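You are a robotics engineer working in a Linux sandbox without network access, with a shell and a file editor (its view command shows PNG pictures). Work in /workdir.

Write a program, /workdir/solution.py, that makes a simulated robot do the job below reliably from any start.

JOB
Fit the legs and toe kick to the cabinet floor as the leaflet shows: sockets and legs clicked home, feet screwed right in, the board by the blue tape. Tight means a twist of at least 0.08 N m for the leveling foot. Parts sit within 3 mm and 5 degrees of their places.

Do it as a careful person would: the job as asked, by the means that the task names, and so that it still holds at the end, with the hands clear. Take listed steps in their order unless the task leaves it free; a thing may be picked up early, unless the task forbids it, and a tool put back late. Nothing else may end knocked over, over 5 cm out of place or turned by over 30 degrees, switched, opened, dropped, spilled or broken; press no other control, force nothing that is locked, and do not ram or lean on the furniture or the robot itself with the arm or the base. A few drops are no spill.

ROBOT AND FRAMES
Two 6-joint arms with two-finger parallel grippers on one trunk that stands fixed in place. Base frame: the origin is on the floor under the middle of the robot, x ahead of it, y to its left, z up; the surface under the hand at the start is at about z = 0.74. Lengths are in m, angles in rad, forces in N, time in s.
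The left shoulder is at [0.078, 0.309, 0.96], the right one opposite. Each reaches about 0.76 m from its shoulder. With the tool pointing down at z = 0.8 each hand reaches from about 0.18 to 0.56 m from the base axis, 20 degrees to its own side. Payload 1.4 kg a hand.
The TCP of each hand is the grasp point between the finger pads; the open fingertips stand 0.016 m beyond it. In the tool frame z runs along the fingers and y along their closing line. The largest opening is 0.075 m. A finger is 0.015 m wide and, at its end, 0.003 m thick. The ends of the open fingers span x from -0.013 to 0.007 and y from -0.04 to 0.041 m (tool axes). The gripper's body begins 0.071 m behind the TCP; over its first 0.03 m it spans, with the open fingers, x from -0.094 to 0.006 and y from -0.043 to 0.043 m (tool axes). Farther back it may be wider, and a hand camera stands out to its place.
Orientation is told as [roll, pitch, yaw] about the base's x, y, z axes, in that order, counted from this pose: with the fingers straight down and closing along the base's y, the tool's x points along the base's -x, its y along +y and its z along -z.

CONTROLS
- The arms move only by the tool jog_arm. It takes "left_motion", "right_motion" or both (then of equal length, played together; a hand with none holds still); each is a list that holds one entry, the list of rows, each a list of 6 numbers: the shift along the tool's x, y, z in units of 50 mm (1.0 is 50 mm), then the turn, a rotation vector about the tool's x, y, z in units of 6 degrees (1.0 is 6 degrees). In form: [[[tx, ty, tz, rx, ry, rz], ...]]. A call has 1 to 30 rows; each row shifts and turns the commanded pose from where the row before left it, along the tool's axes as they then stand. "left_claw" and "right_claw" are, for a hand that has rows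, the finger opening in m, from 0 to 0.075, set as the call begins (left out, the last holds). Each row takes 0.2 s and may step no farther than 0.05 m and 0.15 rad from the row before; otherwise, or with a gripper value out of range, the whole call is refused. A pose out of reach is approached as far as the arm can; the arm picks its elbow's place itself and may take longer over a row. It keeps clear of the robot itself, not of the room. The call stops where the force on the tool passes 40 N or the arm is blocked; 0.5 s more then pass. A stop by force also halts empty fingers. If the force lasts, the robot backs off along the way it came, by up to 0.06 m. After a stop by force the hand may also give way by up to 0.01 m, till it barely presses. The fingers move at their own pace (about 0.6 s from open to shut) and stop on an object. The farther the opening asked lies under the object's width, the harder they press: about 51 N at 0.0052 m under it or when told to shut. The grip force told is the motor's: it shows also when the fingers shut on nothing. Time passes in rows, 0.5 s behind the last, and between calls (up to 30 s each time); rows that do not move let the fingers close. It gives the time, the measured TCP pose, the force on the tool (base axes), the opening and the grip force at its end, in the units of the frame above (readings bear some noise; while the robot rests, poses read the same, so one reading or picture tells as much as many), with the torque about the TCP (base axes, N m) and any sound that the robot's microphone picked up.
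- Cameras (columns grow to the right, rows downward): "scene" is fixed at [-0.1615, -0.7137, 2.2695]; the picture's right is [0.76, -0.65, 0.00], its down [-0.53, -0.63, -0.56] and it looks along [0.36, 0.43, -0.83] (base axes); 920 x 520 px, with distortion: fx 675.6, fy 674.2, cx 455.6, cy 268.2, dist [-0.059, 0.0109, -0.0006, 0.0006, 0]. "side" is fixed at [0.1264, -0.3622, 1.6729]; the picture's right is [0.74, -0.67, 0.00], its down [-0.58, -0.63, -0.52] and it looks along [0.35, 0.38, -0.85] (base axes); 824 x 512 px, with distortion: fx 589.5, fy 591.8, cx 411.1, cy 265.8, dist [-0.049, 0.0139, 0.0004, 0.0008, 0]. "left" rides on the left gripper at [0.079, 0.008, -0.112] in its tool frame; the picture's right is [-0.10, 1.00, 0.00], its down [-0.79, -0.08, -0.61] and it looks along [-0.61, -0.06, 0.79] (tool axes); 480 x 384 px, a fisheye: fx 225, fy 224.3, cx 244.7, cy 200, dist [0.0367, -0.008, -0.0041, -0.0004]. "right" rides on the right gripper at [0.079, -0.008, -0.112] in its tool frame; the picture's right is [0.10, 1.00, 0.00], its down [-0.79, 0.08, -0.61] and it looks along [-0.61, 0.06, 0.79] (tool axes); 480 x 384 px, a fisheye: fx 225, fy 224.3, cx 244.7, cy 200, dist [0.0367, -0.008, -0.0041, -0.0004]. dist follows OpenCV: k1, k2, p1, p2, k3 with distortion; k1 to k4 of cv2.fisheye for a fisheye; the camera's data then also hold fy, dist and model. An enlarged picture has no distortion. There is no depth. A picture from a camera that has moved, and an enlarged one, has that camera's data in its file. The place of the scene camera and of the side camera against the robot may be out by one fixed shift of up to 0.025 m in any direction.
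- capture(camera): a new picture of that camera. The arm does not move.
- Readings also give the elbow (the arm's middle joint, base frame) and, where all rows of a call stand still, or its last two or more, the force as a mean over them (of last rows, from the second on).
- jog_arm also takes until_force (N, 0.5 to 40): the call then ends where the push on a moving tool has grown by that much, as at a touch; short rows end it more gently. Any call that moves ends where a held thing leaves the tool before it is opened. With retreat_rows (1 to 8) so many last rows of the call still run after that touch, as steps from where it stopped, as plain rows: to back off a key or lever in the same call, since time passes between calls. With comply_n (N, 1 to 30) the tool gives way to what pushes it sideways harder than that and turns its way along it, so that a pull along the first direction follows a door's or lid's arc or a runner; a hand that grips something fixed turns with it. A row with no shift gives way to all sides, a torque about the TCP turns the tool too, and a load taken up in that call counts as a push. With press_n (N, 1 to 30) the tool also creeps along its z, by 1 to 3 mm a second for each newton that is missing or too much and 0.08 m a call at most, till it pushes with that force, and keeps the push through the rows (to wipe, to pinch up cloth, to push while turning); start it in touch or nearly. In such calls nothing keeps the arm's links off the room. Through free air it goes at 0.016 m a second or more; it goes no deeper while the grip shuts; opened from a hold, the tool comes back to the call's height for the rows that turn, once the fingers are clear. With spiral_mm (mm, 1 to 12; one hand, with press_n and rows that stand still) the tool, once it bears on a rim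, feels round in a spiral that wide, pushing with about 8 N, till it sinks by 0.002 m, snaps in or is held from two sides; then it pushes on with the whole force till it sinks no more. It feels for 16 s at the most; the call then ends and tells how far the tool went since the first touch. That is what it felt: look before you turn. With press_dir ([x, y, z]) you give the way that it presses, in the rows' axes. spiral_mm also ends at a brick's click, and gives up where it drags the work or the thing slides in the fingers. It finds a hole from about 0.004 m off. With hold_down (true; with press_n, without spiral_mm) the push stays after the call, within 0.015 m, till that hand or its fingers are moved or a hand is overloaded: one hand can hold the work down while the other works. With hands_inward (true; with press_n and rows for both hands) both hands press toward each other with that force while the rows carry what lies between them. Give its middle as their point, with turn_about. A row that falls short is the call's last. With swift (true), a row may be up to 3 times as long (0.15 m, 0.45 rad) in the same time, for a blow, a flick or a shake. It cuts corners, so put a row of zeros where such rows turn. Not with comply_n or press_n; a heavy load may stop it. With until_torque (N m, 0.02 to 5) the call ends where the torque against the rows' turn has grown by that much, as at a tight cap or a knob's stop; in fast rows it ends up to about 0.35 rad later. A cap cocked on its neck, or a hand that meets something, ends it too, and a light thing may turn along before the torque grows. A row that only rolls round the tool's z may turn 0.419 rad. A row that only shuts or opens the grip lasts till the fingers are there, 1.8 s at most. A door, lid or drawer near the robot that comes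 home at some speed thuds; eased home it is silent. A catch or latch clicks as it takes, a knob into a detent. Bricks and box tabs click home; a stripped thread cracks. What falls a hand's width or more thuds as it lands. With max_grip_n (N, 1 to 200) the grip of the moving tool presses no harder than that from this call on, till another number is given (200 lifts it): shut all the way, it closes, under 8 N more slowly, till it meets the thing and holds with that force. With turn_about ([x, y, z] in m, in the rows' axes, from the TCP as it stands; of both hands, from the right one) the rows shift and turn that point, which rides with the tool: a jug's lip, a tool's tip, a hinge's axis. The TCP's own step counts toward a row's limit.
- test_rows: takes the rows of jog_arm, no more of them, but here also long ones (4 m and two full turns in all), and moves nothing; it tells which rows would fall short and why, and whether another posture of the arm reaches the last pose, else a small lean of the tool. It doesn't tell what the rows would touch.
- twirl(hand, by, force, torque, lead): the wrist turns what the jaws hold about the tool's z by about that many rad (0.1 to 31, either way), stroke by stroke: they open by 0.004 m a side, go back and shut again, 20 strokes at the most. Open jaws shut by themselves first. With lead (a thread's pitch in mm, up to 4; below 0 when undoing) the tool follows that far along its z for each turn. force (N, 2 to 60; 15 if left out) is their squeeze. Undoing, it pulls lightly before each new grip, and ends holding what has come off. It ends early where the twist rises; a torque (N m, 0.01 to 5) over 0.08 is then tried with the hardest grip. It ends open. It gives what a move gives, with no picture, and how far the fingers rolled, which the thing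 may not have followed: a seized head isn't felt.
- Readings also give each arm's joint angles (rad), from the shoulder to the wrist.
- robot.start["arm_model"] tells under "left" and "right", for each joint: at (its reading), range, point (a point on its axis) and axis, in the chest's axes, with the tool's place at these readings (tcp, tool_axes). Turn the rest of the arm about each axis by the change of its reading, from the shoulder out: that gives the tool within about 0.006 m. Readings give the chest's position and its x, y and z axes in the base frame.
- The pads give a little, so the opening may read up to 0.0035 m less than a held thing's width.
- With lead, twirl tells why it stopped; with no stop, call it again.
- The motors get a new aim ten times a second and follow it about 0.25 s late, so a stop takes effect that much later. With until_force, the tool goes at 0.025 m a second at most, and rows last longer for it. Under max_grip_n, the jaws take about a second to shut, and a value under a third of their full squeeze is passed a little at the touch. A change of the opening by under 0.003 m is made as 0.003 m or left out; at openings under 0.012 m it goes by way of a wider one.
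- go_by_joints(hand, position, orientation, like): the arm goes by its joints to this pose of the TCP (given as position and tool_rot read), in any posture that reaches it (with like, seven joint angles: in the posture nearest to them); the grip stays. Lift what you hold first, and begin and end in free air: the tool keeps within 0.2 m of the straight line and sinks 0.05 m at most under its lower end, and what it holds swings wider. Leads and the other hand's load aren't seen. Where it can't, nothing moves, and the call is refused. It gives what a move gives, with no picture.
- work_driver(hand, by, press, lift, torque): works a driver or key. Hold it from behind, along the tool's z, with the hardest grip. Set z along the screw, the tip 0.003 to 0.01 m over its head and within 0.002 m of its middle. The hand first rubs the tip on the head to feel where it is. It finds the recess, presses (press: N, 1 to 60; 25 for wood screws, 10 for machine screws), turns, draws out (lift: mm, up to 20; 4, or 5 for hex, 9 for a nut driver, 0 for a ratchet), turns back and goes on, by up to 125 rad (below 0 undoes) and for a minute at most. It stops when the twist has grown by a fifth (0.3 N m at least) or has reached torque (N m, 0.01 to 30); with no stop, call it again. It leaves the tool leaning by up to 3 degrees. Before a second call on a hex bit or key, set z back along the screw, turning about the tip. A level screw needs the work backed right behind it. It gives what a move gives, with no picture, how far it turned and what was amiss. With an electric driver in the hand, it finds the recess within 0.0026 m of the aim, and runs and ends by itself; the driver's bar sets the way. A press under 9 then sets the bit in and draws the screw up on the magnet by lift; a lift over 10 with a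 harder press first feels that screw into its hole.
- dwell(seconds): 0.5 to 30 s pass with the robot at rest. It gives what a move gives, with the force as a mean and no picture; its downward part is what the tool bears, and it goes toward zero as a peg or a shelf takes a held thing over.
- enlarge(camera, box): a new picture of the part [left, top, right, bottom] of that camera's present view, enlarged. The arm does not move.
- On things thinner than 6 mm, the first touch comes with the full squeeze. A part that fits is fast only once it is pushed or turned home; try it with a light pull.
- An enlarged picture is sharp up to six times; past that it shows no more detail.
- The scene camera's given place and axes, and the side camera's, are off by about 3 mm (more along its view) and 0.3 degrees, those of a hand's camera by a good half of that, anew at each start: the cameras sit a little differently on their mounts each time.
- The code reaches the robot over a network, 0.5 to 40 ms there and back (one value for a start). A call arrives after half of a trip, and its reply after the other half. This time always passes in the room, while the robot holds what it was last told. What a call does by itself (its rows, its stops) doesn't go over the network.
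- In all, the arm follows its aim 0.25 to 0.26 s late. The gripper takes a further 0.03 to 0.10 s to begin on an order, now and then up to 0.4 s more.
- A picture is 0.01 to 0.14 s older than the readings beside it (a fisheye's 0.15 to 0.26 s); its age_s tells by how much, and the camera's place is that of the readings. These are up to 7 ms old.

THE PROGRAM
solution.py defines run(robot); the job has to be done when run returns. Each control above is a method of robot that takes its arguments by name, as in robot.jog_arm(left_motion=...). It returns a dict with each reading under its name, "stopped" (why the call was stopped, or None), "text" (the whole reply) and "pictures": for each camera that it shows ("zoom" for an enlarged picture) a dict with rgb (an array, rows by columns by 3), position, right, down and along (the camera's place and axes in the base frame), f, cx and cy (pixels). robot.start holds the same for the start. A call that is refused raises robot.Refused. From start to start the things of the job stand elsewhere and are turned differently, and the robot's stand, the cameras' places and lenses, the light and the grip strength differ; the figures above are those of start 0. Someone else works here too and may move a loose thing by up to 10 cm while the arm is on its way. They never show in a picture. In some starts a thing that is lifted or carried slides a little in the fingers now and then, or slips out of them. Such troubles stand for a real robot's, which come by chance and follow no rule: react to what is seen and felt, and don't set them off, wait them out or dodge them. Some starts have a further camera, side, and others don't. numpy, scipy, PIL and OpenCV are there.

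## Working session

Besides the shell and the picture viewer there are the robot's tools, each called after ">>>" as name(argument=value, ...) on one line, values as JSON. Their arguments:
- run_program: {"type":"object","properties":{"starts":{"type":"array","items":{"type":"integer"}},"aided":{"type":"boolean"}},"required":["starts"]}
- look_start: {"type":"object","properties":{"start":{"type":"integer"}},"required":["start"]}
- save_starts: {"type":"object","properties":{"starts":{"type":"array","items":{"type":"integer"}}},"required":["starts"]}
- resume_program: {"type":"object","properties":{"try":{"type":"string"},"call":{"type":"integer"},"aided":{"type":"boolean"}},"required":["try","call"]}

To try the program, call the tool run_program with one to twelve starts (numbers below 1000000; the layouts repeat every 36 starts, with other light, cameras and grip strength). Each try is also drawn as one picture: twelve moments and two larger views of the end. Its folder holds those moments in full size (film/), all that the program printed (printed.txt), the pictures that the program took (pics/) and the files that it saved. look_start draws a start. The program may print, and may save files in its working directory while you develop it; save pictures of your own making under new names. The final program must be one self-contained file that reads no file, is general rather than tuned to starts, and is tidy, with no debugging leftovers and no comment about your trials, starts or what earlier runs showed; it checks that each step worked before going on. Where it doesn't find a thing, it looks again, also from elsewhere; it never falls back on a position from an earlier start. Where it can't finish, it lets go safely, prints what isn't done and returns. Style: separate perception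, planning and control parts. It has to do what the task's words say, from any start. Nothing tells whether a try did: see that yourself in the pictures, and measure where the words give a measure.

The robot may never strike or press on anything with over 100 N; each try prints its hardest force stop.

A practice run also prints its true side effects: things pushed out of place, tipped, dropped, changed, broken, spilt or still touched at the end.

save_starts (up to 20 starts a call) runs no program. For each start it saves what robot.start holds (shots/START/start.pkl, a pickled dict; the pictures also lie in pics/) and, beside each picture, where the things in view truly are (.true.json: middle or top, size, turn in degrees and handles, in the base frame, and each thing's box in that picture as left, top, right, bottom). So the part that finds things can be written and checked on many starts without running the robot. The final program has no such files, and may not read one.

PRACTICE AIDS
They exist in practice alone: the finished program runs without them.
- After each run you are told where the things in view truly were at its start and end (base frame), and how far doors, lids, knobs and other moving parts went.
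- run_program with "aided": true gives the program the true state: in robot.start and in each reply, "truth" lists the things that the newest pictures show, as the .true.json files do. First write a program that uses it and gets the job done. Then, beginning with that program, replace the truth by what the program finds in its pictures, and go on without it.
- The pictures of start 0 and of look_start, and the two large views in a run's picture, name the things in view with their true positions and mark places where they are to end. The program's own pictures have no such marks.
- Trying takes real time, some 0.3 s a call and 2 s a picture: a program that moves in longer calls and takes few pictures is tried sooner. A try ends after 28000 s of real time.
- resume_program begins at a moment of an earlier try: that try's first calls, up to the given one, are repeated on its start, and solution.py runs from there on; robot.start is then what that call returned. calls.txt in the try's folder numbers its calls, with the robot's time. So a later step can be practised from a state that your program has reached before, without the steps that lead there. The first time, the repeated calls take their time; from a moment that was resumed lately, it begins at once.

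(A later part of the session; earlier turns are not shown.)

```bash
cd /workdir; cat src/c_plan.py
```

```text
# ======================================================================================
# Planning
# ======================================================================================

SLACK = 0.08  # joint travel kept in reserve
ROUTE_GAP = 23 * MM  # room that a travelling arm wants, for it sags and cuts corners
HOVER = 30 * MM  # height from which a part is approached
CAMERA = np.array([79, 0, -112]) * MM  # about where the hand's camera sits in the tool frame


def grasp_pose(height, pitch, depth, spin=0.0):
    """The tool's pose in a part's frame when the pads touch it at that height, depth past the TCP."""
    return turn("z", spin) @ shift(0, 0, height) @ turn("y", -pitch) @ FINGERS_DOWN @ shift(1 * MM, 0, -depth)


class Grasps:
    """The ways to hold a shape. poses[hold, spin] is the tool's pose in the shape's frame.

    A hold fixes the band that is gripped and the pitch of the fingers against the shape's axis. A band is given by
    its height, its width, the depth of the pads' touch (all in millimetres) and an extra cost. A round shape may be
    taken and set down at any spin about its axis; for another, the spin is part of the hold.
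    """

    def __init__(self, shape, bands, pitches):
        holds = list(itertools.product(bands, pitches))
        poses = np.array([grasp_pose(height * MM, pitch * DEG, depth * MM, SPINS) for (height, _, depth, _), pitch in holds])
        widths, costs = np.array([(width * MM, extra) for (_, width, _, extra), _ in holds]).T
        if not shape.round:
            poses, costs, widths = poses.reshape(-1, 1, 4, 4), costs.repeat(len(SPINS)), widths.repeat(len(SPINS))
        free = []
        for pose, width in zip(poses[:, 0], widths):
            balls = hand_balls(width + 6 * MM)
            free.append((shape.distance(apply(pose, balls[:, :3])) - balls[:, 3]).min() > 1.5 * MM)
        self.poses, self.costs, self.widths = poses[free], costs[free], widths[free]
        self.blind = unit(place_of(self.poses[:, 0] @ shift(*CAMERA)) - shape.middle)[:, 2] > np.cos(15 * DEG)  # it hides its own place


SPINS = np.arange(0, 360, 15) * DEG
PITCHES = [-50, -40, -30, -20, -10, 0, 10, 20, 28, 36, 44, 50, 55, 59, 64]
SIDEWAYS = [-135, -120, -105, -90, -75, -60, 70, 80, 90, 105, 120, 130, 140, 150]
GRASPS = {
    SOCKET: Grasps(SOCKET, [(33, 42, 6, 0), (36, 42, 9, 0.3), (16, 54, 10, 5)], PITCHES + SIDEWAYS + [180]),
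    FOOT: Grasps(FOOT, [(31.5, 50.5, 5, 0), (33, 50.5, 11, 1.5), (12, 22, 10, 5)], PITCHES + SIDEWAYS + [180]),
    LEG: Grasps(LEG, [(64, 32, 4, -0.6), (52, 32, 4, -0.8), (66, 32, 7, 0.2), (54, 32, 7, 0.1), (36, 32, 7, 0.3), (15, 32, 7, 0.6),
                      (60, 32, 12, 3), (28, 32, 12, 3)], PITCHES + SIDEWAYS),
    CLIP: Grasps(CLIP, [(11.5, 51, 7, -1.2), (14, 51, 7, 0), (9, 51, 7, 1), (15, 51, 11, 2.5)], PITCHES + SIDEWAYS + [-145, 160]),
}
STAGES = [(x, y) for x in (-100, -50, 0, 50, 100) for y in (-85, -20, 45)] + [(-165, 0), (165, 0)]
WIDE_STAGES = [(-60, -45), (60, -45), (-60, 35), (60, 35)]
BORES = {CLIP: (21.5 * MM, 18 * MM), SOCKET: (16.4 * MM, 43 * MM), FOOT: (15.7 * MM, 38 * MM), LEG: (11.5 * MM, 80 * MM)}
BOARD_OPENING, LEAVING_OPENING = 60 * MM, 38 * MM
HANDLING = 4.0  # cost of setting a part down and taking it again


def squared(thing):
    """The pose of a thing; a round one that is not upright is spun so that its y axis is level."""
    axis = thing.pose[:3, 2]
    if not thing.shape.round or abs(axis[2]) > 0.97:
        return thing.pose
    return shift(*place_of(thing.pose)) @ turn("z", np.arctan2(axis[1], axis[0])) @ turn("y", np.arccos(axis[2]))


def spun_like(pose, model):
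    """The pose, spun about its z axis to come as near as it can to the model's orientation."""
    result = moved(model, np.r_[0, 0, 0, turn_between(model[:3, 2], pose[:3, 2])])
    result[:3, 3] = place_of(pose)
    return result


@dataclass
class Load:
    """A thing in the hand, with its pose in the tool frame."""
    thing: Thing
    seat: np.ndarray
    width: float


@dataclass
class Move:
    """One hand takes a thing by a grasp and brings it to the goal: its home, or else a stage on the way."""
    cost: float
    arm: object
    thing: Thing
    grasp: np.ndarray
    width: float
    goal: np.ndarray
    final: bool


def opening_for(width, tight=False):
    return min(WIDEST, width + (10 if tight else 20) * MM)


PARKED = np.array([-1.0, -0.15, 1.8, 1.25, np.pi / 2, 0.0])


def link_balls(linkage, joints):
    """Centres and radii of balls along the forearm and the wrist."""
    places = linkage.joint_places(joints)
    shares = np.array([(1, 0, 0), (0.75, 0.25, 0), (0.5, 0.5, 0), (0.25, 0.75, 0), (0, 1, 0), (0, 0, 1)])
    return shares @ places, np.full(len(shares), 42 * MM)


def upper_arm_gaps(linkage, joints, points, radii):
    """For each row of joints, the least gap between an upper arm and that row of balls."""
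    shoulder = linkage.base - 50 * MM * UP
    centres = shoulder + np.linspace(0, 1, 5)[:, None] * (linkage.joint_places(joints)[..., :1, :] - shoulder)
    distances = np.linalg.norm(points[..., None, :] - centres[..., None, :, :], axis=-1) - np.array([72, 72, 50, 50, 50]) * MM
    return (distances.min(-1) - radii).min(-1)


def own_gaps(linkage, joints, opening):
    """How far the hand is from where the robot holds it back from its trunk or its upper arm; for that it goes by its readings."""
    balls, body = hand_balls(opening), slice(2 * len(FINGER_BALLS) - 1, None)
    points = apply(linkage.forward(joints), balls[:, :3])
    return np.minimum((ROBOT_BEAM.distance(points) - balls[:, 3]).min(-1) - 9 * MM,
                      upper_arm_gaps(linkage, joints, points[..., body, :], balls[body, 3]) - 2 * MM)


class Planner:
    def __init__(self, world, arms):
        self.world, self.arms = world, arms
        self.random = np.random.default_rng(1)

    def clearance(self, arm, joints, opening, without=(), load=None, limit=40 * MM, alone=False):
        """For each row of joints, the least gap between the arm, with its load, and everything else.

        If it is to work alone, the other arm is thought to be parked.
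        """
        tools = arm.linkage.true_pose(joints)
        balls = hand_balls(opening)
        balls[len(FINGER_BALLS) * 2:, 3] += 4 * MM
        if load:
            edges = load.thing.shape.edges[:, :3]
            balls = np.vstack([balls, np.pad(apply(load.seat, edges[::1 + len(edges) // 150]), ((0, 0), (0, 1)))])
        links, link_radii = link_balls(arm.linkage, joints)
        points = np.concatenate([apply(tools, balls[:, :3]), links], 1)
        radii = np.broadcast_to(np.r_[balls[:, 3], link_radii], points.shape[:2])
        heights = points[..., 2] - radii
        gaps = np.clip(heights - self.world.ground, np.minimum(heights - TABLE_Z, 3 * MM), limit)
        low, high = points.min((0, 1)), points.max((0, 1))
        for thing in self.world.things(without):
            corners = apply(thing.pose, thing.shape.corners)
            start, end = corners.min(0) - limit - 45 * MM, corners.max(0) + limit + 45 * MM
            if (start < high).all() and (end > low).all():
                near = ((points > start) & (points < end)).all(-1)
                gap = thing.shape.distance(apply(inverse(thing.pose), points[near])) - radii[near]
                gaps[near] = np.minimum(gaps[near], gap)
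        points, radii = (values[:, 2 * len(FINGER_BALLS) - 1:] for values in (points, radii))
        other = next(other for other in self.arms if other is not arm)
        posture = PARKED if alone and not other.load else other.joints
        other_hand = apply(other.linkage.true_pose(posture), np.vstack([BODY_BALLS[[1, 10, 12, 14, 19], :3], np.zeros(3)]))
        distances = np.linalg.norm(points[:, :, None] - np.vstack([link_balls(other.linkage, posture)[0], other_hand]), axis=-1)
        return np.min([gaps.min(1), own_gaps(arm.linkage, joints, opening),
                       upper_arm_gaps(arm.linkage, joints, points[:, :-len(link_radii)], radii[:, :-len(link_radii)]),
                       upper_arm_gaps(other.linkage, posture, points, radii), (distances.min(2) - radii).min(1) - 50 * MM], 0)

    def pose_costs(self, arm, tools, opening, rise, without=(), reserve=1.0):
        """Cost of having the tool at each pose and going straight up from it; infinite where that can't be.

        A plan keeps the whole reserve of joint travel and room; a move that is under way may use some of it up.
        """
        joints = arm.linkage.read_joints(np.stack([tools, shift(0, 0, rise / 2) @ tools, shift(0, 0, rise) @ tools]))
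        room = arm.linkage.slack(joints).min(0)
        costs, able = np.full(room.shape, np.inf), (room > reserve * SLACK) & (tools[..., 2, 2] < -0.3)
        if able.any():
            joints = joints[:, able]
            gaps = self.clearance(arm, joints.reshape(-1, 6), opening, without, limit=12 * MM, alone=True).reshape(3, -1).min(0)
            bend = joints[..., 2].min(0) - Linkage.BEND
            lean = np.arccos(-tools[able][:, 2, 2].clip(-1, 1))
            awkward = (6 * np.maximum(0.35 - room[able], 0) ** 2 + 8 * np.maximum(0.8 - bend, 0) ** 2 + 80 * np.maximum(0.45 - bend, 0) ** 2
                       + 0.1 * joints[0, :, 5] ** 2 + 0.5 * (joints[0, :, 4] - np.pi / 2) ** 2 + (lean / (40 * DEG)) ** 2)
            costs[able] = np.where(gaps > (3 * reserve - 1.5) * MM, awkward + ((12 * MM - gaps) / (6 * MM)) ** 2, np.inf)
        return costs

    def roomy_costs(self, arm, tools, width, rise, without=(), reserve=1.0):
        """Costs of tool poses round a thing of that width, and the opening that goes with each."""
        openings = np.array([opening_for(width), opening_for(width, tight=True)])
        costs = np.array([self.pose_costs(arm, tools, opening, rise, without, reserve) for opening in openings])
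        costs[1] += 1.5
        return costs.min(0), openings[costs.argmin(0)]

    @staticmethod
    def press_costs(arm, tools, home):
        """Cost of pressing a part home with the tool at each pose: the motors' aim leads far in the soft wrist, and needs room for that."""
        joints = arm.linkage.read_joints(tools)
        gives = Linkage.MOTOR_GIVE * arm.linkage.torques(joints, -28 * UP, place_of(inverse(tools) @ home))
        lacking = (np.abs(gives) - arm.linkage.room(joints, gives))[..., 3:].max(-1) + 0.01
        return 60 * np.maximum(lacking, 0) + np.maximum(4 * MM - own_gaps(arm.linkage, joints + gives, 40 * MM), 0) / (3 * MM)

    def grasp_costs(self, arm, thing, pose, rise, tight=False):
        """Cost of each hold and spin on the thing, were it at the pose."""
        grasps = GRASPS[thing.shape]
        costs = np.full(grasps.poses.shape[:2], np.inf)
        for width in np.unique(grasps.widths):
            rows = grasps.widths == width
            tools = pose @ grasps.poses[rows]
            costs[rows] = (self.roomy_costs(arm, tools, width, rise, [thing])[0] if tight else
                           self.pose_costs(arm, tools, opening_for(width), rise, [thing]))
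        middle = apply(pose, thing.shape.middle)
        sights = place_of(pose @ grasps.poses @ shift(*CAMERA)).reshape(-1, 3) - middle
        return costs + 15 * (ROBOT_BEAM.entry(middle, sights, -15 * MM) < 1).reshape(costs.shape)

    def stages(self, thing, lying=False):
        """Free poses on the panel in which a part can be set down."""
        shape, poses = thing.shape, []
        if shape is BOARD:
            return [level(self.world.panel.pose, PANEL_Z)]
        rests = [rest for rest in shape.rests if 1 < lean_of(rest) < 3] if lying else shape.rests[:1]
        yaws = np.arange(0, 360, 30 if lying else 360 if shape.round else 45) * DEG
        for spot, rest, yaw in itertools.product(WIDE_STAGES if lying else STAGES, rests, yaws):
            pose = shape.resting(apply(self.world.panel.pose, np.r_[spot, 0] * MM), PANEL_Z, rest, yaw)
            points = apply(pose, shape.corners)
            if all(other.shape.distance(apply(inverse(other.pose), points)).min() > 20 * MM
                   for other in self.world.things([thing, self.world.panel])):
                poses.append(pose)
        return poses

    def next_move(self, things, home, shuffle=0.0):
        """The first move on the cheapest way of one of the things to the home pose, by up to three stages; None if there is none.

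        Costs are shaken by the shuffle, so that another way is tried after a setback.
        """
        sample_part, shape = things[0], things[0].shape
        grasps = GRASPS[shape]

        def table(thing, pose, rise, tight=False):
            costs = np.array([self.grasp_costs(arm, thing, pose, rise, tight) for arm in self.arms])
            return costs + shuffle * (self.random.random(costs.shape) + self.random.random(costs.shape[:2] + (1,)))

        takes = np.array([table(thing, squared(thing), HOVER, True) for thing in things]) + grasps.costs[:, None]
        goals = [home]
        fits = table(sample_part, home, DEPTH[shape] + 20 * MM, True)
        if shape in CLICKING:
            fits += [self.press_costs(arm, home @ grasps.poses, home) for arm in self.arms]
        puts = [fits.min(-1) + grasps.blind * DEPTH[shape] / (15 * MM)]
        ahead = [1.5 * puts[0]]
        for lying in (False, True):
            if (takes.min(-1)[:, None] + ahead).min() < HANDLING * (1.5 + lying):
                break
            stages = self.stages(sample_part, lying)
            goals += stages
            puts += [table(sample_part, pose, HOVER).min(-1) + lying for pose in stages]
            ahead = np.array([1.5 * puts[0]] + [np.inf + put for put in puts[1:]])
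            for _ in range(3):
                onward = (np.array(puts) + grasps.costs + ahead.min(0)).min((1, 2))
                ahead[1:] = (np.array(puts) + HANDLING + onward[:, None, None])[1:]
        totals = takes + np.min(ahead, 0)[..., None]
        if np.isinf(totals.min()):
            return None
        which, side, hold, spin = np.unravel_index(totals.argmin(), totals.shape)
        goal = np.array(ahead)[:, side, hold].argmin()
        things[which].pose = squared(things[which])
        return Move(totals.min(), self.arms[side], things[which], grasps.poses[hold, spin], grasps.widths[hold], goals[goal], goal == 0)

    def spin_for(self, arm, goal, rise, pressed=False):
        """The goal pose of the arm's load, spun as suits the arm best, and the opening with which to let go there."""
        load = arm.load
        goals = goal @ turn("z", np.arange(0, 360, 5 if load.thing.shape.round else 360) * DEG)
        costs, openings = self.roomy_costs(arm, goals @ inverse(load.seat), load.width, rise, reserve=0.0)
        if pressed:
            costs += self.press_costs(arm, goals @ inverse(load.seat), goal)
        if np.isinf(costs.min()):
            raise Setback(f"the {load.thing.shape.name} sits awry in the hand")
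        return goals[costs.argmin()], openings[costs.argmin()]

    def resting_place(self, arm):
        """The stage on which the arm can best set its load down."""
< truncated lines 271-319 >
...s)).min() for other in self.world.things([thing]))
                costs = (sum(self.pose_costs(arm, poses, 0.0, 25 * MM, [thing]) for poses in (tools, shift(*draw) @ tools))
                         + 300 * max(8 * MM - gap, 0) - 30 * length + 4 * abs(aside) + short / MM + self.random.random(len(tools)))
                if costs.min() < best[0]:
                    best = costs.min(), thing, arm, tools[costs.argmin()], draw
        if len(best) == 1:
            raise Setback(f"a {things[0].shape.name} is out of reach")
        return best[1:]

    def panel_pull(self, board=None):
        """An arm, the pose in which its shut fingers hook the panel, and the shift that draws the panel nearer.

        That brings the board's place well within reach, and makes room to stand a board that has to be drawn out of its stand.
        None where the panel is near enough as it lies, or may not move any more.
        """
        panel = self.world.panel
        across = panel.pose[:3, 1]
        far = min((place_of(self.world.home(BOARD, None)) - arm.linkage.base for arm in self.arms), key=np.linalg.norm) @ across
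        wanted = max(far - 0.505, 54 * MM - self.board_gap(board) if board else 0.0)
        allowed = 38 * MM - np.linalg.norm(place_of(panel.pose) - self.world.panel_origin)
        others = np.vstack([apply(thing.pose, thing.shape.edges[:, :3])
                            for thing in self.world.things([panel, *self.world.fitted.values()])])
        lengths = [length for length in np.arange(min(wanted, allowed), 8 * MM, -5 * MM)
                   if PANEL.distance(apply(inverse(shift(*-length * across) @ panel.pose), others)).min() > 8 * MM]
        best = (np.inf,)
        for arm in self.arms if lengths else ():
            bearing = np.arctan2(*(apply(panel.pose, np.array([0, 0.135, 0])) - arm.linkage.base)[1::-1])
            choices = np.array(list(itertools.product((-12, 0, 12), (145, 149, 153, 157), range(10, 56, 5), range(-90, 91, 30))))
            along, behind, pitch, roll = (choices * [MM, MM, DEG, DEG]).T
            tips = place_of(panel.pose @ shift(along, behind, -12 * MM))
            tools = shift(*tips.T) @ turn("z", bearing) @ turn("y", -pitch) @ FINGERS_DOWN @ shift(*-FINGERTIP) @ turn("z", roll)
            costs = self.pose_costs(arm, tools, 0.0, 25 * MM) + 100 * (behind - 0.145) + (pitch / (25 * DEG)) ** 2 + 40 * np.abs(along)
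            if costs.min() < best[0]:
                best = costs.min(), arm, tools[costs.argmin()], -lengths[0] * across
        return best[1:] or None

    def board_move(self, board):
        """The board's move, and the skewed grasp with which it is first taken; None if it is out of reach.

        Far out, the fingers can't stand parallel to the board: it is pinched askew, between the tip of one finger
        and the pad of the other, and swings into line.
        """
        best, balls, home = (np.inf,), hand_balls(BOARD_OPENING), self.world.home(BOARD, None)
        skews, leans = np.arange(-40, 41, 2) * DEG, np.arange(-11, 11.1, 1) * DEG
        depths = np.interp(np.abs(skews), [0, 20 * DEG], [30 * MM, 23 * MM])  # of the lower fingertip under the board's top
        pivots = shift(0, 0, 88 * MM - depths / 2)
        inward = shift(0, 0, (depths * np.cos(skews) - 12 * MM * np.abs(np.sin(skews))) / 2 - FINGERTIP[2])
        holds = itertools.product(self.arms, np.arange(-120, 121, 30) * MM, (0, np.pi), np.arange(-20, 61, 10) * DEG)
        for arm, along, spin, pitch in holds:
            hand = shift(along, 0, 0) @ grasp_pose(0, pitch, 0, spin)
            grasps, pinches = pivots @ hand @ inward, pivots @ turn("x", skews) @ hand @ inward
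            takes = self.pose_costs(arm, board.pose @ pinches, BOARD_OPENING, 30 * MM, [board]) + np.abs(skews) / (3 * DEG)
            takes[(BOARD.distance(apply(pinches, balls[:, :3])) - balls[:, 3]).min(1) < 4 * MM] = np.inf
            if np.isfinite(takes.min()):
                grasp, goals = grasps[takes.argmin()], home @ turn("x", leans)
                puts = self.pose_costs(arm, goals @ grasp, LEAVING_OPENING, DEPTH[BOARD] + 8 * MM, [board]) + (leans / (2 * DEG)) ** 2
                cost = puts.min() + takes.min() + (along / (35 * MM)) ** 2 + (pitch / (25 * DEG)) ** 2 + self.random.random() / 2
                if cost < best[0]:
                    best = cost, Move(cost, arm, board, grasp, 12 * MM, goals[puts.argmin()], True), pinches[takes.argmin()]
        return best[1:] or None

    def board_lean(self, arm):
        """The least lean against its home with which the arm can put in the board that it holds."""
        leans = turn("x", np.arange(-11, 11.1, 0.5) * DEG)
        tools = self.world.home(BOARD, None) @ leans @ inverse(arm.load.seat)
        costs = self.pose_costs(arm, tools, LEAVING_OPENING, DEPTH[BOARD] + 8 * MM, reserve=0.5) + (leans[:, 2, 1] / (1.5 * DEG)) ** 2
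        if np.isinf(costs.min()):
            raise Setback("the board sits awry in the hand")
        return leans[costs.argmin()]

    def board_gap(self, board):
        return PANEL.distance(apply(inverse(self.world.panel.pose) @ board.pose, BOARD.edges[:, :3])).min()

    def board_shift(self, board):
        """The shift that brings a board from its stand to the free strip of table along the panel."""
        outward = board.pose[:3, 1] * np.sign(board.pose[:3, 1] @ self.world.panel.pose[:3, 1])
        return -np.clip((self.board_gap(board) + 24 * MM) / 2, 29 * MM, 45 * MM) * outward

    def end_holds(self, board):
        """Two arms, each with its pose in the board's frame: one pinches an end of the board and the other presses on the other end.

        The pinch comes from the side with upright pads, so that it can't tilt the board, however skewed it is. The shut
        fingers that press lie right across their end.
        """
        pinches, touches, overlap = [], [], 12 * MM
        for arm in self.arms:
            side, near = np.sign([board.pose[1, 0] * arm.linkage.base[1], apply(inverse(board.pose), arm.linkage.base)[1]])
            edge = shift(side * 205 * MM, -near * 6 * MM, 66 * MM)

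            def cheapest(tools, opening, costs):
                costs = costs + sum(self.pose_costs(arm, pose @ tools, opening, 28 * MM, [board], reserve=0.7)
                                    for pose in (board.pose, shift(*self.board_shift(board)) @ board.pose))
                return costs.min(), (arm, tools[costs.argmin()])

            skew, pitch, spin = np.array(list(itertools.product(range(0, 41, 2), range(44, 73, 4), (0, 180)))).T * DEG
            middle = shift(-side * overlap, near * (6 * MM + overlap * np.sin(skew) / 2) / np.cos(skew), 0)
            tools = edge @ turn("z", side * near * skew) @ middle @ turn("y", side * pitch) @ turn("z", spin) @ FINGERS_DOWN
            pinches.append(cheapest(tools @ shift(*-FINGERTIP), BOARD_OPENING, (skew / (12 * DEG)) ** 2))
            lean, toe = np.array(list(itertools.product(range(30, 66, 5), (4, 8, 12)))).T * DEG
            tools = edge @ turn("x", -near * lean) @ turn("y", side * toe) @ turn("z", (1 - side) * np.pi / 2) @ FINGERS_DOWN
            touches.append(cheapest(tools @ shift(-7 * MM, 0, -4 * MM), 0.0, (toe / (8 * DEG)) ** 2))
        (first, pinch), (second, touch) = min(zip(pinches, touches[::-1]), key=lambda pair: pair[0][0] + pair[1][0])
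        if np.isinf(first + second):
            raise Setback("the hands can't reach the board's ends")
        return pinch, touch

    def ring_touch(self, arm, hole):
        """The pose, in the frame of a clip's home, in which the arm's shut fingertips touch the back of its ring; None if there is none."""
        home = self.world.home(CLIP, hole)
        choices = np.array(list(itertools.product((0, -15, 15), range(-45, 46, 15), range(20, 71, 10), range(-120, 121, 30))))
        side, heading, pitch, roll = choices.T * DEG
        tools = turn("z", np.pi / 2 + heading) @ turn("y", -pitch) @ FINGERS_DOWN @ turn("z", roll)
        corners = apply(tools, SHUT_TIPS)
        weights = np.exp(corners[..., 1:2] / MM)
        tips = (weights * corners).sum(1) / weights.sum(1)
        tools = turn("z", side) @ shift(*(np.array([0, -25.5, 12]) * MM - tips).T) @ tools
        touched = [self.world.fitted.get((shape, hole)) for shape in (SOCKET, CLIP)]
        costs = (sum(self.pose_costs(arm, home @ shift(0, -back * MM, -6 * MM) @ tools, 0.0, 20 * MM) for back in (5, 15))
                 + self.pose_costs(arm, home @ shift(0, 3 * MM, -2 * MM) @ tools, 0.0, 0.0, touched)
                 + (side / (15 * DEG)) ** 2 + 0.3 * heading ** 2)
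        return tools[costs.argmin()] if np.isfinite(costs.min()) else None

    def ring_touches(self):
        """Rounds in which both clips' rings are touched: in one by a hand each if that can be, else one after the other."""
        touches = {(arm, hole): touch for arm in self.arms for hole in CLIP_HOLES if (touch := self.ring_touch(arm, hole)) is not None}
        pairs = list(zip(self.arms, CLIP_HOLES))
        if all(pair in touches for pair in pairs):
            return [{pair: touches[pair] for pair in pairs}]
        return [{pair: touches[pair]} for hole in CLIP_HOLES for pair in [pair for pair in touches if pair[1] == hole][:1]]

    @staticmethod
    def above(arm, tool, rise):
        """The tool's pose, raised by as much of the rise as the arm can."""
        poses = shift(0, 0, np.linspace(0, rise, 12)) @ tool
        slack = arm.linkage.slack(arm.linkage.read_joints(poses))
        return poses[np.flatnonzero(slack >= min(SLACK / 2, slack[0]))[-1]]

    def way_up(self, arm, rise):
        """The pose to which the hand rises from where it is; at the end of the arm's reach its fingers lean outward on the way."""
        tips = apply(arm.pose, FINGERTIP)
        axis = unit(np.cross(tips - arm.linkage.base, UP))
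        leaned = [moved(arm.pose, np.r_[0, 0, 0, lean * axis], tips) for lean in np.arange(4, 21, 4) * DEG]
        tools = [arm.pose] + [tool for tool in leaned if arm.linkage.slack(arm.linkage.read_joints(tool)) > 0]
        return max((self.above(arm, tool, rise) for tool in tools), key=lambda tool: apply(tool, FINGERTIP)[2].round(5))

    def route(self, arm, goal, opening):
        """Joint angles along a free way from where the arm is to the goal's joint angles, with the gaps on it."""
        linkage, start = arm.linkage, arm.joints

        def lifted(joints, rise, pull):
            pose = linkage.forward(joints)
            inward = unit((linkage.base - place_of(pose)) * [1, 1, 0])
            for extra in np.arange(0, 0.13, 0.02):
                result = linkage.backward(shift(*(rise * UP + (pull + extra) * inward)) @ pose)
                if linkage.slack(result) > min(SLACK, linkage.slack(joints)):
                    return result
            return joints

        def stretch(first, last):
            length = np.linalg.norm(place_of(linkage.forward(first)) - place_of(linkage.forward(last)))
            return np.linspace(first, last, 2 + int(np.abs(last - first).max() / 0.06 + 60 * length), endpoint=False)

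        def weigh(vias):
            """By how much a way is too tight, its cost, its joint angles and its gaps. A load is carried low, in case it falls."""
            way = np.vstack([*map(stretch, [start, *vias], [*vias, goal]), goal])
            tools, gaps = linkage.forward(way), self.clearance(arm, way, opening, load=arm.load)
            steps = np.linalg.norm(twist_between(tools[:-1], tools[1:]) * [1, 1, 1, 0.12, 0.12, 0.12], axis=1)
            drops = np.maximum(place_of(tools[1:] @ arm.load.seat)[:, 2] - TABLE_Z - 50 * MM, 0) if arm.load else 0.0
            from_ends, end_gaps = np.abs(np.cumsum(steps) - [[0], [steps.sum()]]), gaps[[0, -1], None]
            wanted = np.minimum((end_gaps + from_ends / 3).min(0), ROUTE_GAP)
            needed = np.minimum((end_gaps + np.maximum(from_ends - 40 * MM, 0) / 3).min(0) - 1.5 * MM, 5 * MM)
            nearness = ((40 * MM - gaps[1:]) / (9 * MM)) ** 2 + (np.maximum(wanted - gaps[1:], 0) / MM) ** 2
            tight = (needed - gaps[1:]).max()
            return max(tight, 0), steps @ (1 + nearness + drops / (12 * MM)), way, gaps

        ways = [weigh([])]
        if ways[0][3].min() < 35 * MM:
            lifts = [(0.02, 0), (0.045, 0), (0.08, 0), (0.13, 0), (0.08, 0.06), (0.16, 0.1)]
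            ends = [[lifted(joints, *lift) for lift in lifts] for joints in (start, goal)]
            ways += [weigh([a, b]) for a, b in zip(*ends)] + [weigh([a]) for a in ends[0][:4] + ends[1][:4]]
            for _ in range(60):
                if min(way[0] for way in ways) == 0:
                    break
                a, b = (end[self.random.integers(len(lifts))] for end in ends)
                middle = np.clip((a + b) / 2 + self.random.normal(0, 0.35, 6), linkage.low(a) + SLACK, Linkage.HIGH - SLACK)
                ways.append(weigh([a, middle, b]))
        tight, _, way, gaps = min(ways, key=lambda way: way[:2])
        if tight > 8 * MM:
            raise Setback(f"the {arm.side} arm has no free way")
        return way, gaps

    def viewpoint(self, arm, point, distance, bearing=0.0, slant=25 * DEG, roll=0.0, hiders=(), alone=True):
        """Joint angles from which the hand's camera shows the point clear of the fingers and of the hiders.

        The sight should run outward from the shoulder, turned by the bearing and slanted from the vertical.
        """
        outward = np.arctan2(*(point - arm.linkage.base)[1::-1])
        wishes = np.array([bearing, slant, roll, distance])
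        offsets = np.array(list(itertools.product(np.arange(-60, 61, 15) * DEG, np.arange(-24, 49, 8) * DEG,
                                                  np.arange(-40, 41, 20) * DEG, distance * np.array([-0.3, -0.15, 0, 0.15, 0.3, 0.5]))))
        bearings, slants, rolls, distances = (wishes + offsets).T
        cameras = (shift(*point) @ turn("z", outward + bearings) @ turn("y", -slants) @ FINGERS_DOWN @ turn("z", np.pi / 2 + rolls)
                   @ shift(0, 0, -distances) @ turn("x", -22 * DEG))
        joints = arm.linkage.read_joints(cameras @ inverse(arm.mount))
        costs = ((offsets / [45 * DEG, 20 * DEG, 40 * DEG, 0.25 * distance]) ** 2).sum(1)
        costs += 25 * np.maximum(Linkage.BEND + 0.75 - joints[:, 2], 0) ** 2
        for thing in [*hiders, self.world.fixtures[0]]:
            local = inverse(thing.pose)
            costs += 10 * (thing.shape.entry(apply(local, point), (place_of(cameras) - point) @ thing.pose[:3, :3], -10 * MM) < 1)
        able = np.flatnonzero(arm.linkage.slack(joints) > 1.5 * SLACK)
        able = able[np.argsort(costs[able])[:150]]
        if len(able):
            gaps = self.clearance(arm, joints[able], WIDEST, load=arm.load, alone=alone)
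            if gaps.max() > 25 * MM:
                best = able[np.argmax(gaps > 25 * MM)]
                return costs[best], joints[best]
        return np.inf, None
```

```bash
cd /workdir; grep -n "def resting_place" src/c_plan.py; sed -n 268,322p src/c_plan.py
```

```text
269:    def resting_place(self, arm):

    def resting_place(self, arm):
        """The stage on which the arm can best set its load down."""
        load, spins = arm.load, turn("z", SPINS if arm.load.thing.shape.round else np.zeros(1))
        for lying in (False, True):
            stages = self.stages(load.thing, lying)
            costs = [self.roomy_costs(arm, stage @ spins @ inverse(load.seat), load.width, 22 * MM, reserve=0.3)[0].min()
                     for stage in stages]
            if np.isfinite(costs).any():
                return stages[np.argmin(costs)]
        raise Setback(f"there is no place to set the {load.thing.shape.name} down")

    def stroke(self, foot):
        """The arm, the grasp at the start and the angle of the longest clockwise stroke on a fitted foot."""
        step, best = 5 * DEG, (-np.inf,)
        spins = -np.arange(0, 4 * np.pi - 1e-6, step)
        for arm, pitch in itertools.product(self.arms, np.arange(-20, 41, 5) * DEG):
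            grasps = grasp_pose(FOOT_GRIP, pitch, 5 * MM, spins[:len(spins) // 2])
            costs = np.tile(self.pose_costs(arm, foot.pose @ grasps, opening_for(FOOT_WIDTH), 12 * MM, [foot]), 2)
            for first, count in itertools.product(range(len(grasps)), range(7, 26, 3)):
                merit = 2.5 * np.log(count - 1) - costs[first:first + count].mean() - 0.5 * costs[first:first + count].max()
                if merit > best[0]:
                    best = merit, arm, grasps[first], (count - 1) * step
        if len(best) == 1:
            raise Setback("no hand can turn the foot")
        return best[1:]

    @staticmethod
    def hooks(thing, outward):
        """Points of a thing over which a fingertip can be hooked that points outward and down."""
        shape, axis = thing.shape, thing.pose[:3, 2]
        if axis[2] > 0.8 or shape is CLIP and axis[2] < -0.8:
            radius, height = BORES[shape]
            return [apply(thing.pose, height * (axis[2] > 0) * UP) - radius * unit(outward - outward @ axis * axis)]
        if shape is LEG:
            across = unit(np.cross(axis, UP)) * np.sign(np.cross(axis, UP) @ outward)
            return [thing.middle + along * MM * axis + 16 * MM * unit(0.7 * across + UP) for along in (-25, 0, 25)]
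        corners = apply(thing.pose, shape.corners)
        return [corners[np.argmax(corners @ (0.7 * outward + UP))]]

    def rake(self, things):
        """A thing, an arm, the pose in which its shut fingers all but hook that thing, and the shift that draws it nearer."""
        pitch, roll, short = np.array(list(itertools.product((40, 48, 54, 60, 66), range(-90, 91, 30), (0, 4)))).T * [[DEG], [DEG], [MM]]
        beside = 7 * MM * np.cos(roll) + 5 * MM * np.abs(np.sin(roll)) + 1.5 * MM
        hands = turn("y", -pitch) @ FINGERS_DOWN @ shift(-beside, 0, -short) @ turn("z", roll)
        best = (np.inf,)
        for thing, arm, aside in itertools.product(things, self.arms, np.array([0, -15, 15, -30, 30]) * DEG):
            heading = turn("z", np.arctan2(*(thing.middle - arm.linkage.base)[1::-1]) + aside)
            for hook, length in itertools.product(self.hooks(thing, heading[:3, 0]), (80 * MM, 55 * MM, 35 * MM)):
                tools, draw = shift(*hook) @ heading @ hands, -length * heading[:3, 0]
                points = np.vstack([apply(shift(*share * draw) @ thing.pose, thing.shape.corners) for share in (0.5, 1)])
                gap = min(other.shape.distance(apply(inverse(other.pose), points)).min() for other in self.world.things([thing]))
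                costs = (sum(self.pose_costs(arm, poses, 0.0, 25 * MM, [thing]) for poses in (tools, shift(*draw) @ tools))
                         + 300 * max(8 * MM - gap, 0) - 30 * length + 4 * abs(aside) + short / MM + self.random.random(len(tools)))
                if costs.min() < best[0]:
```

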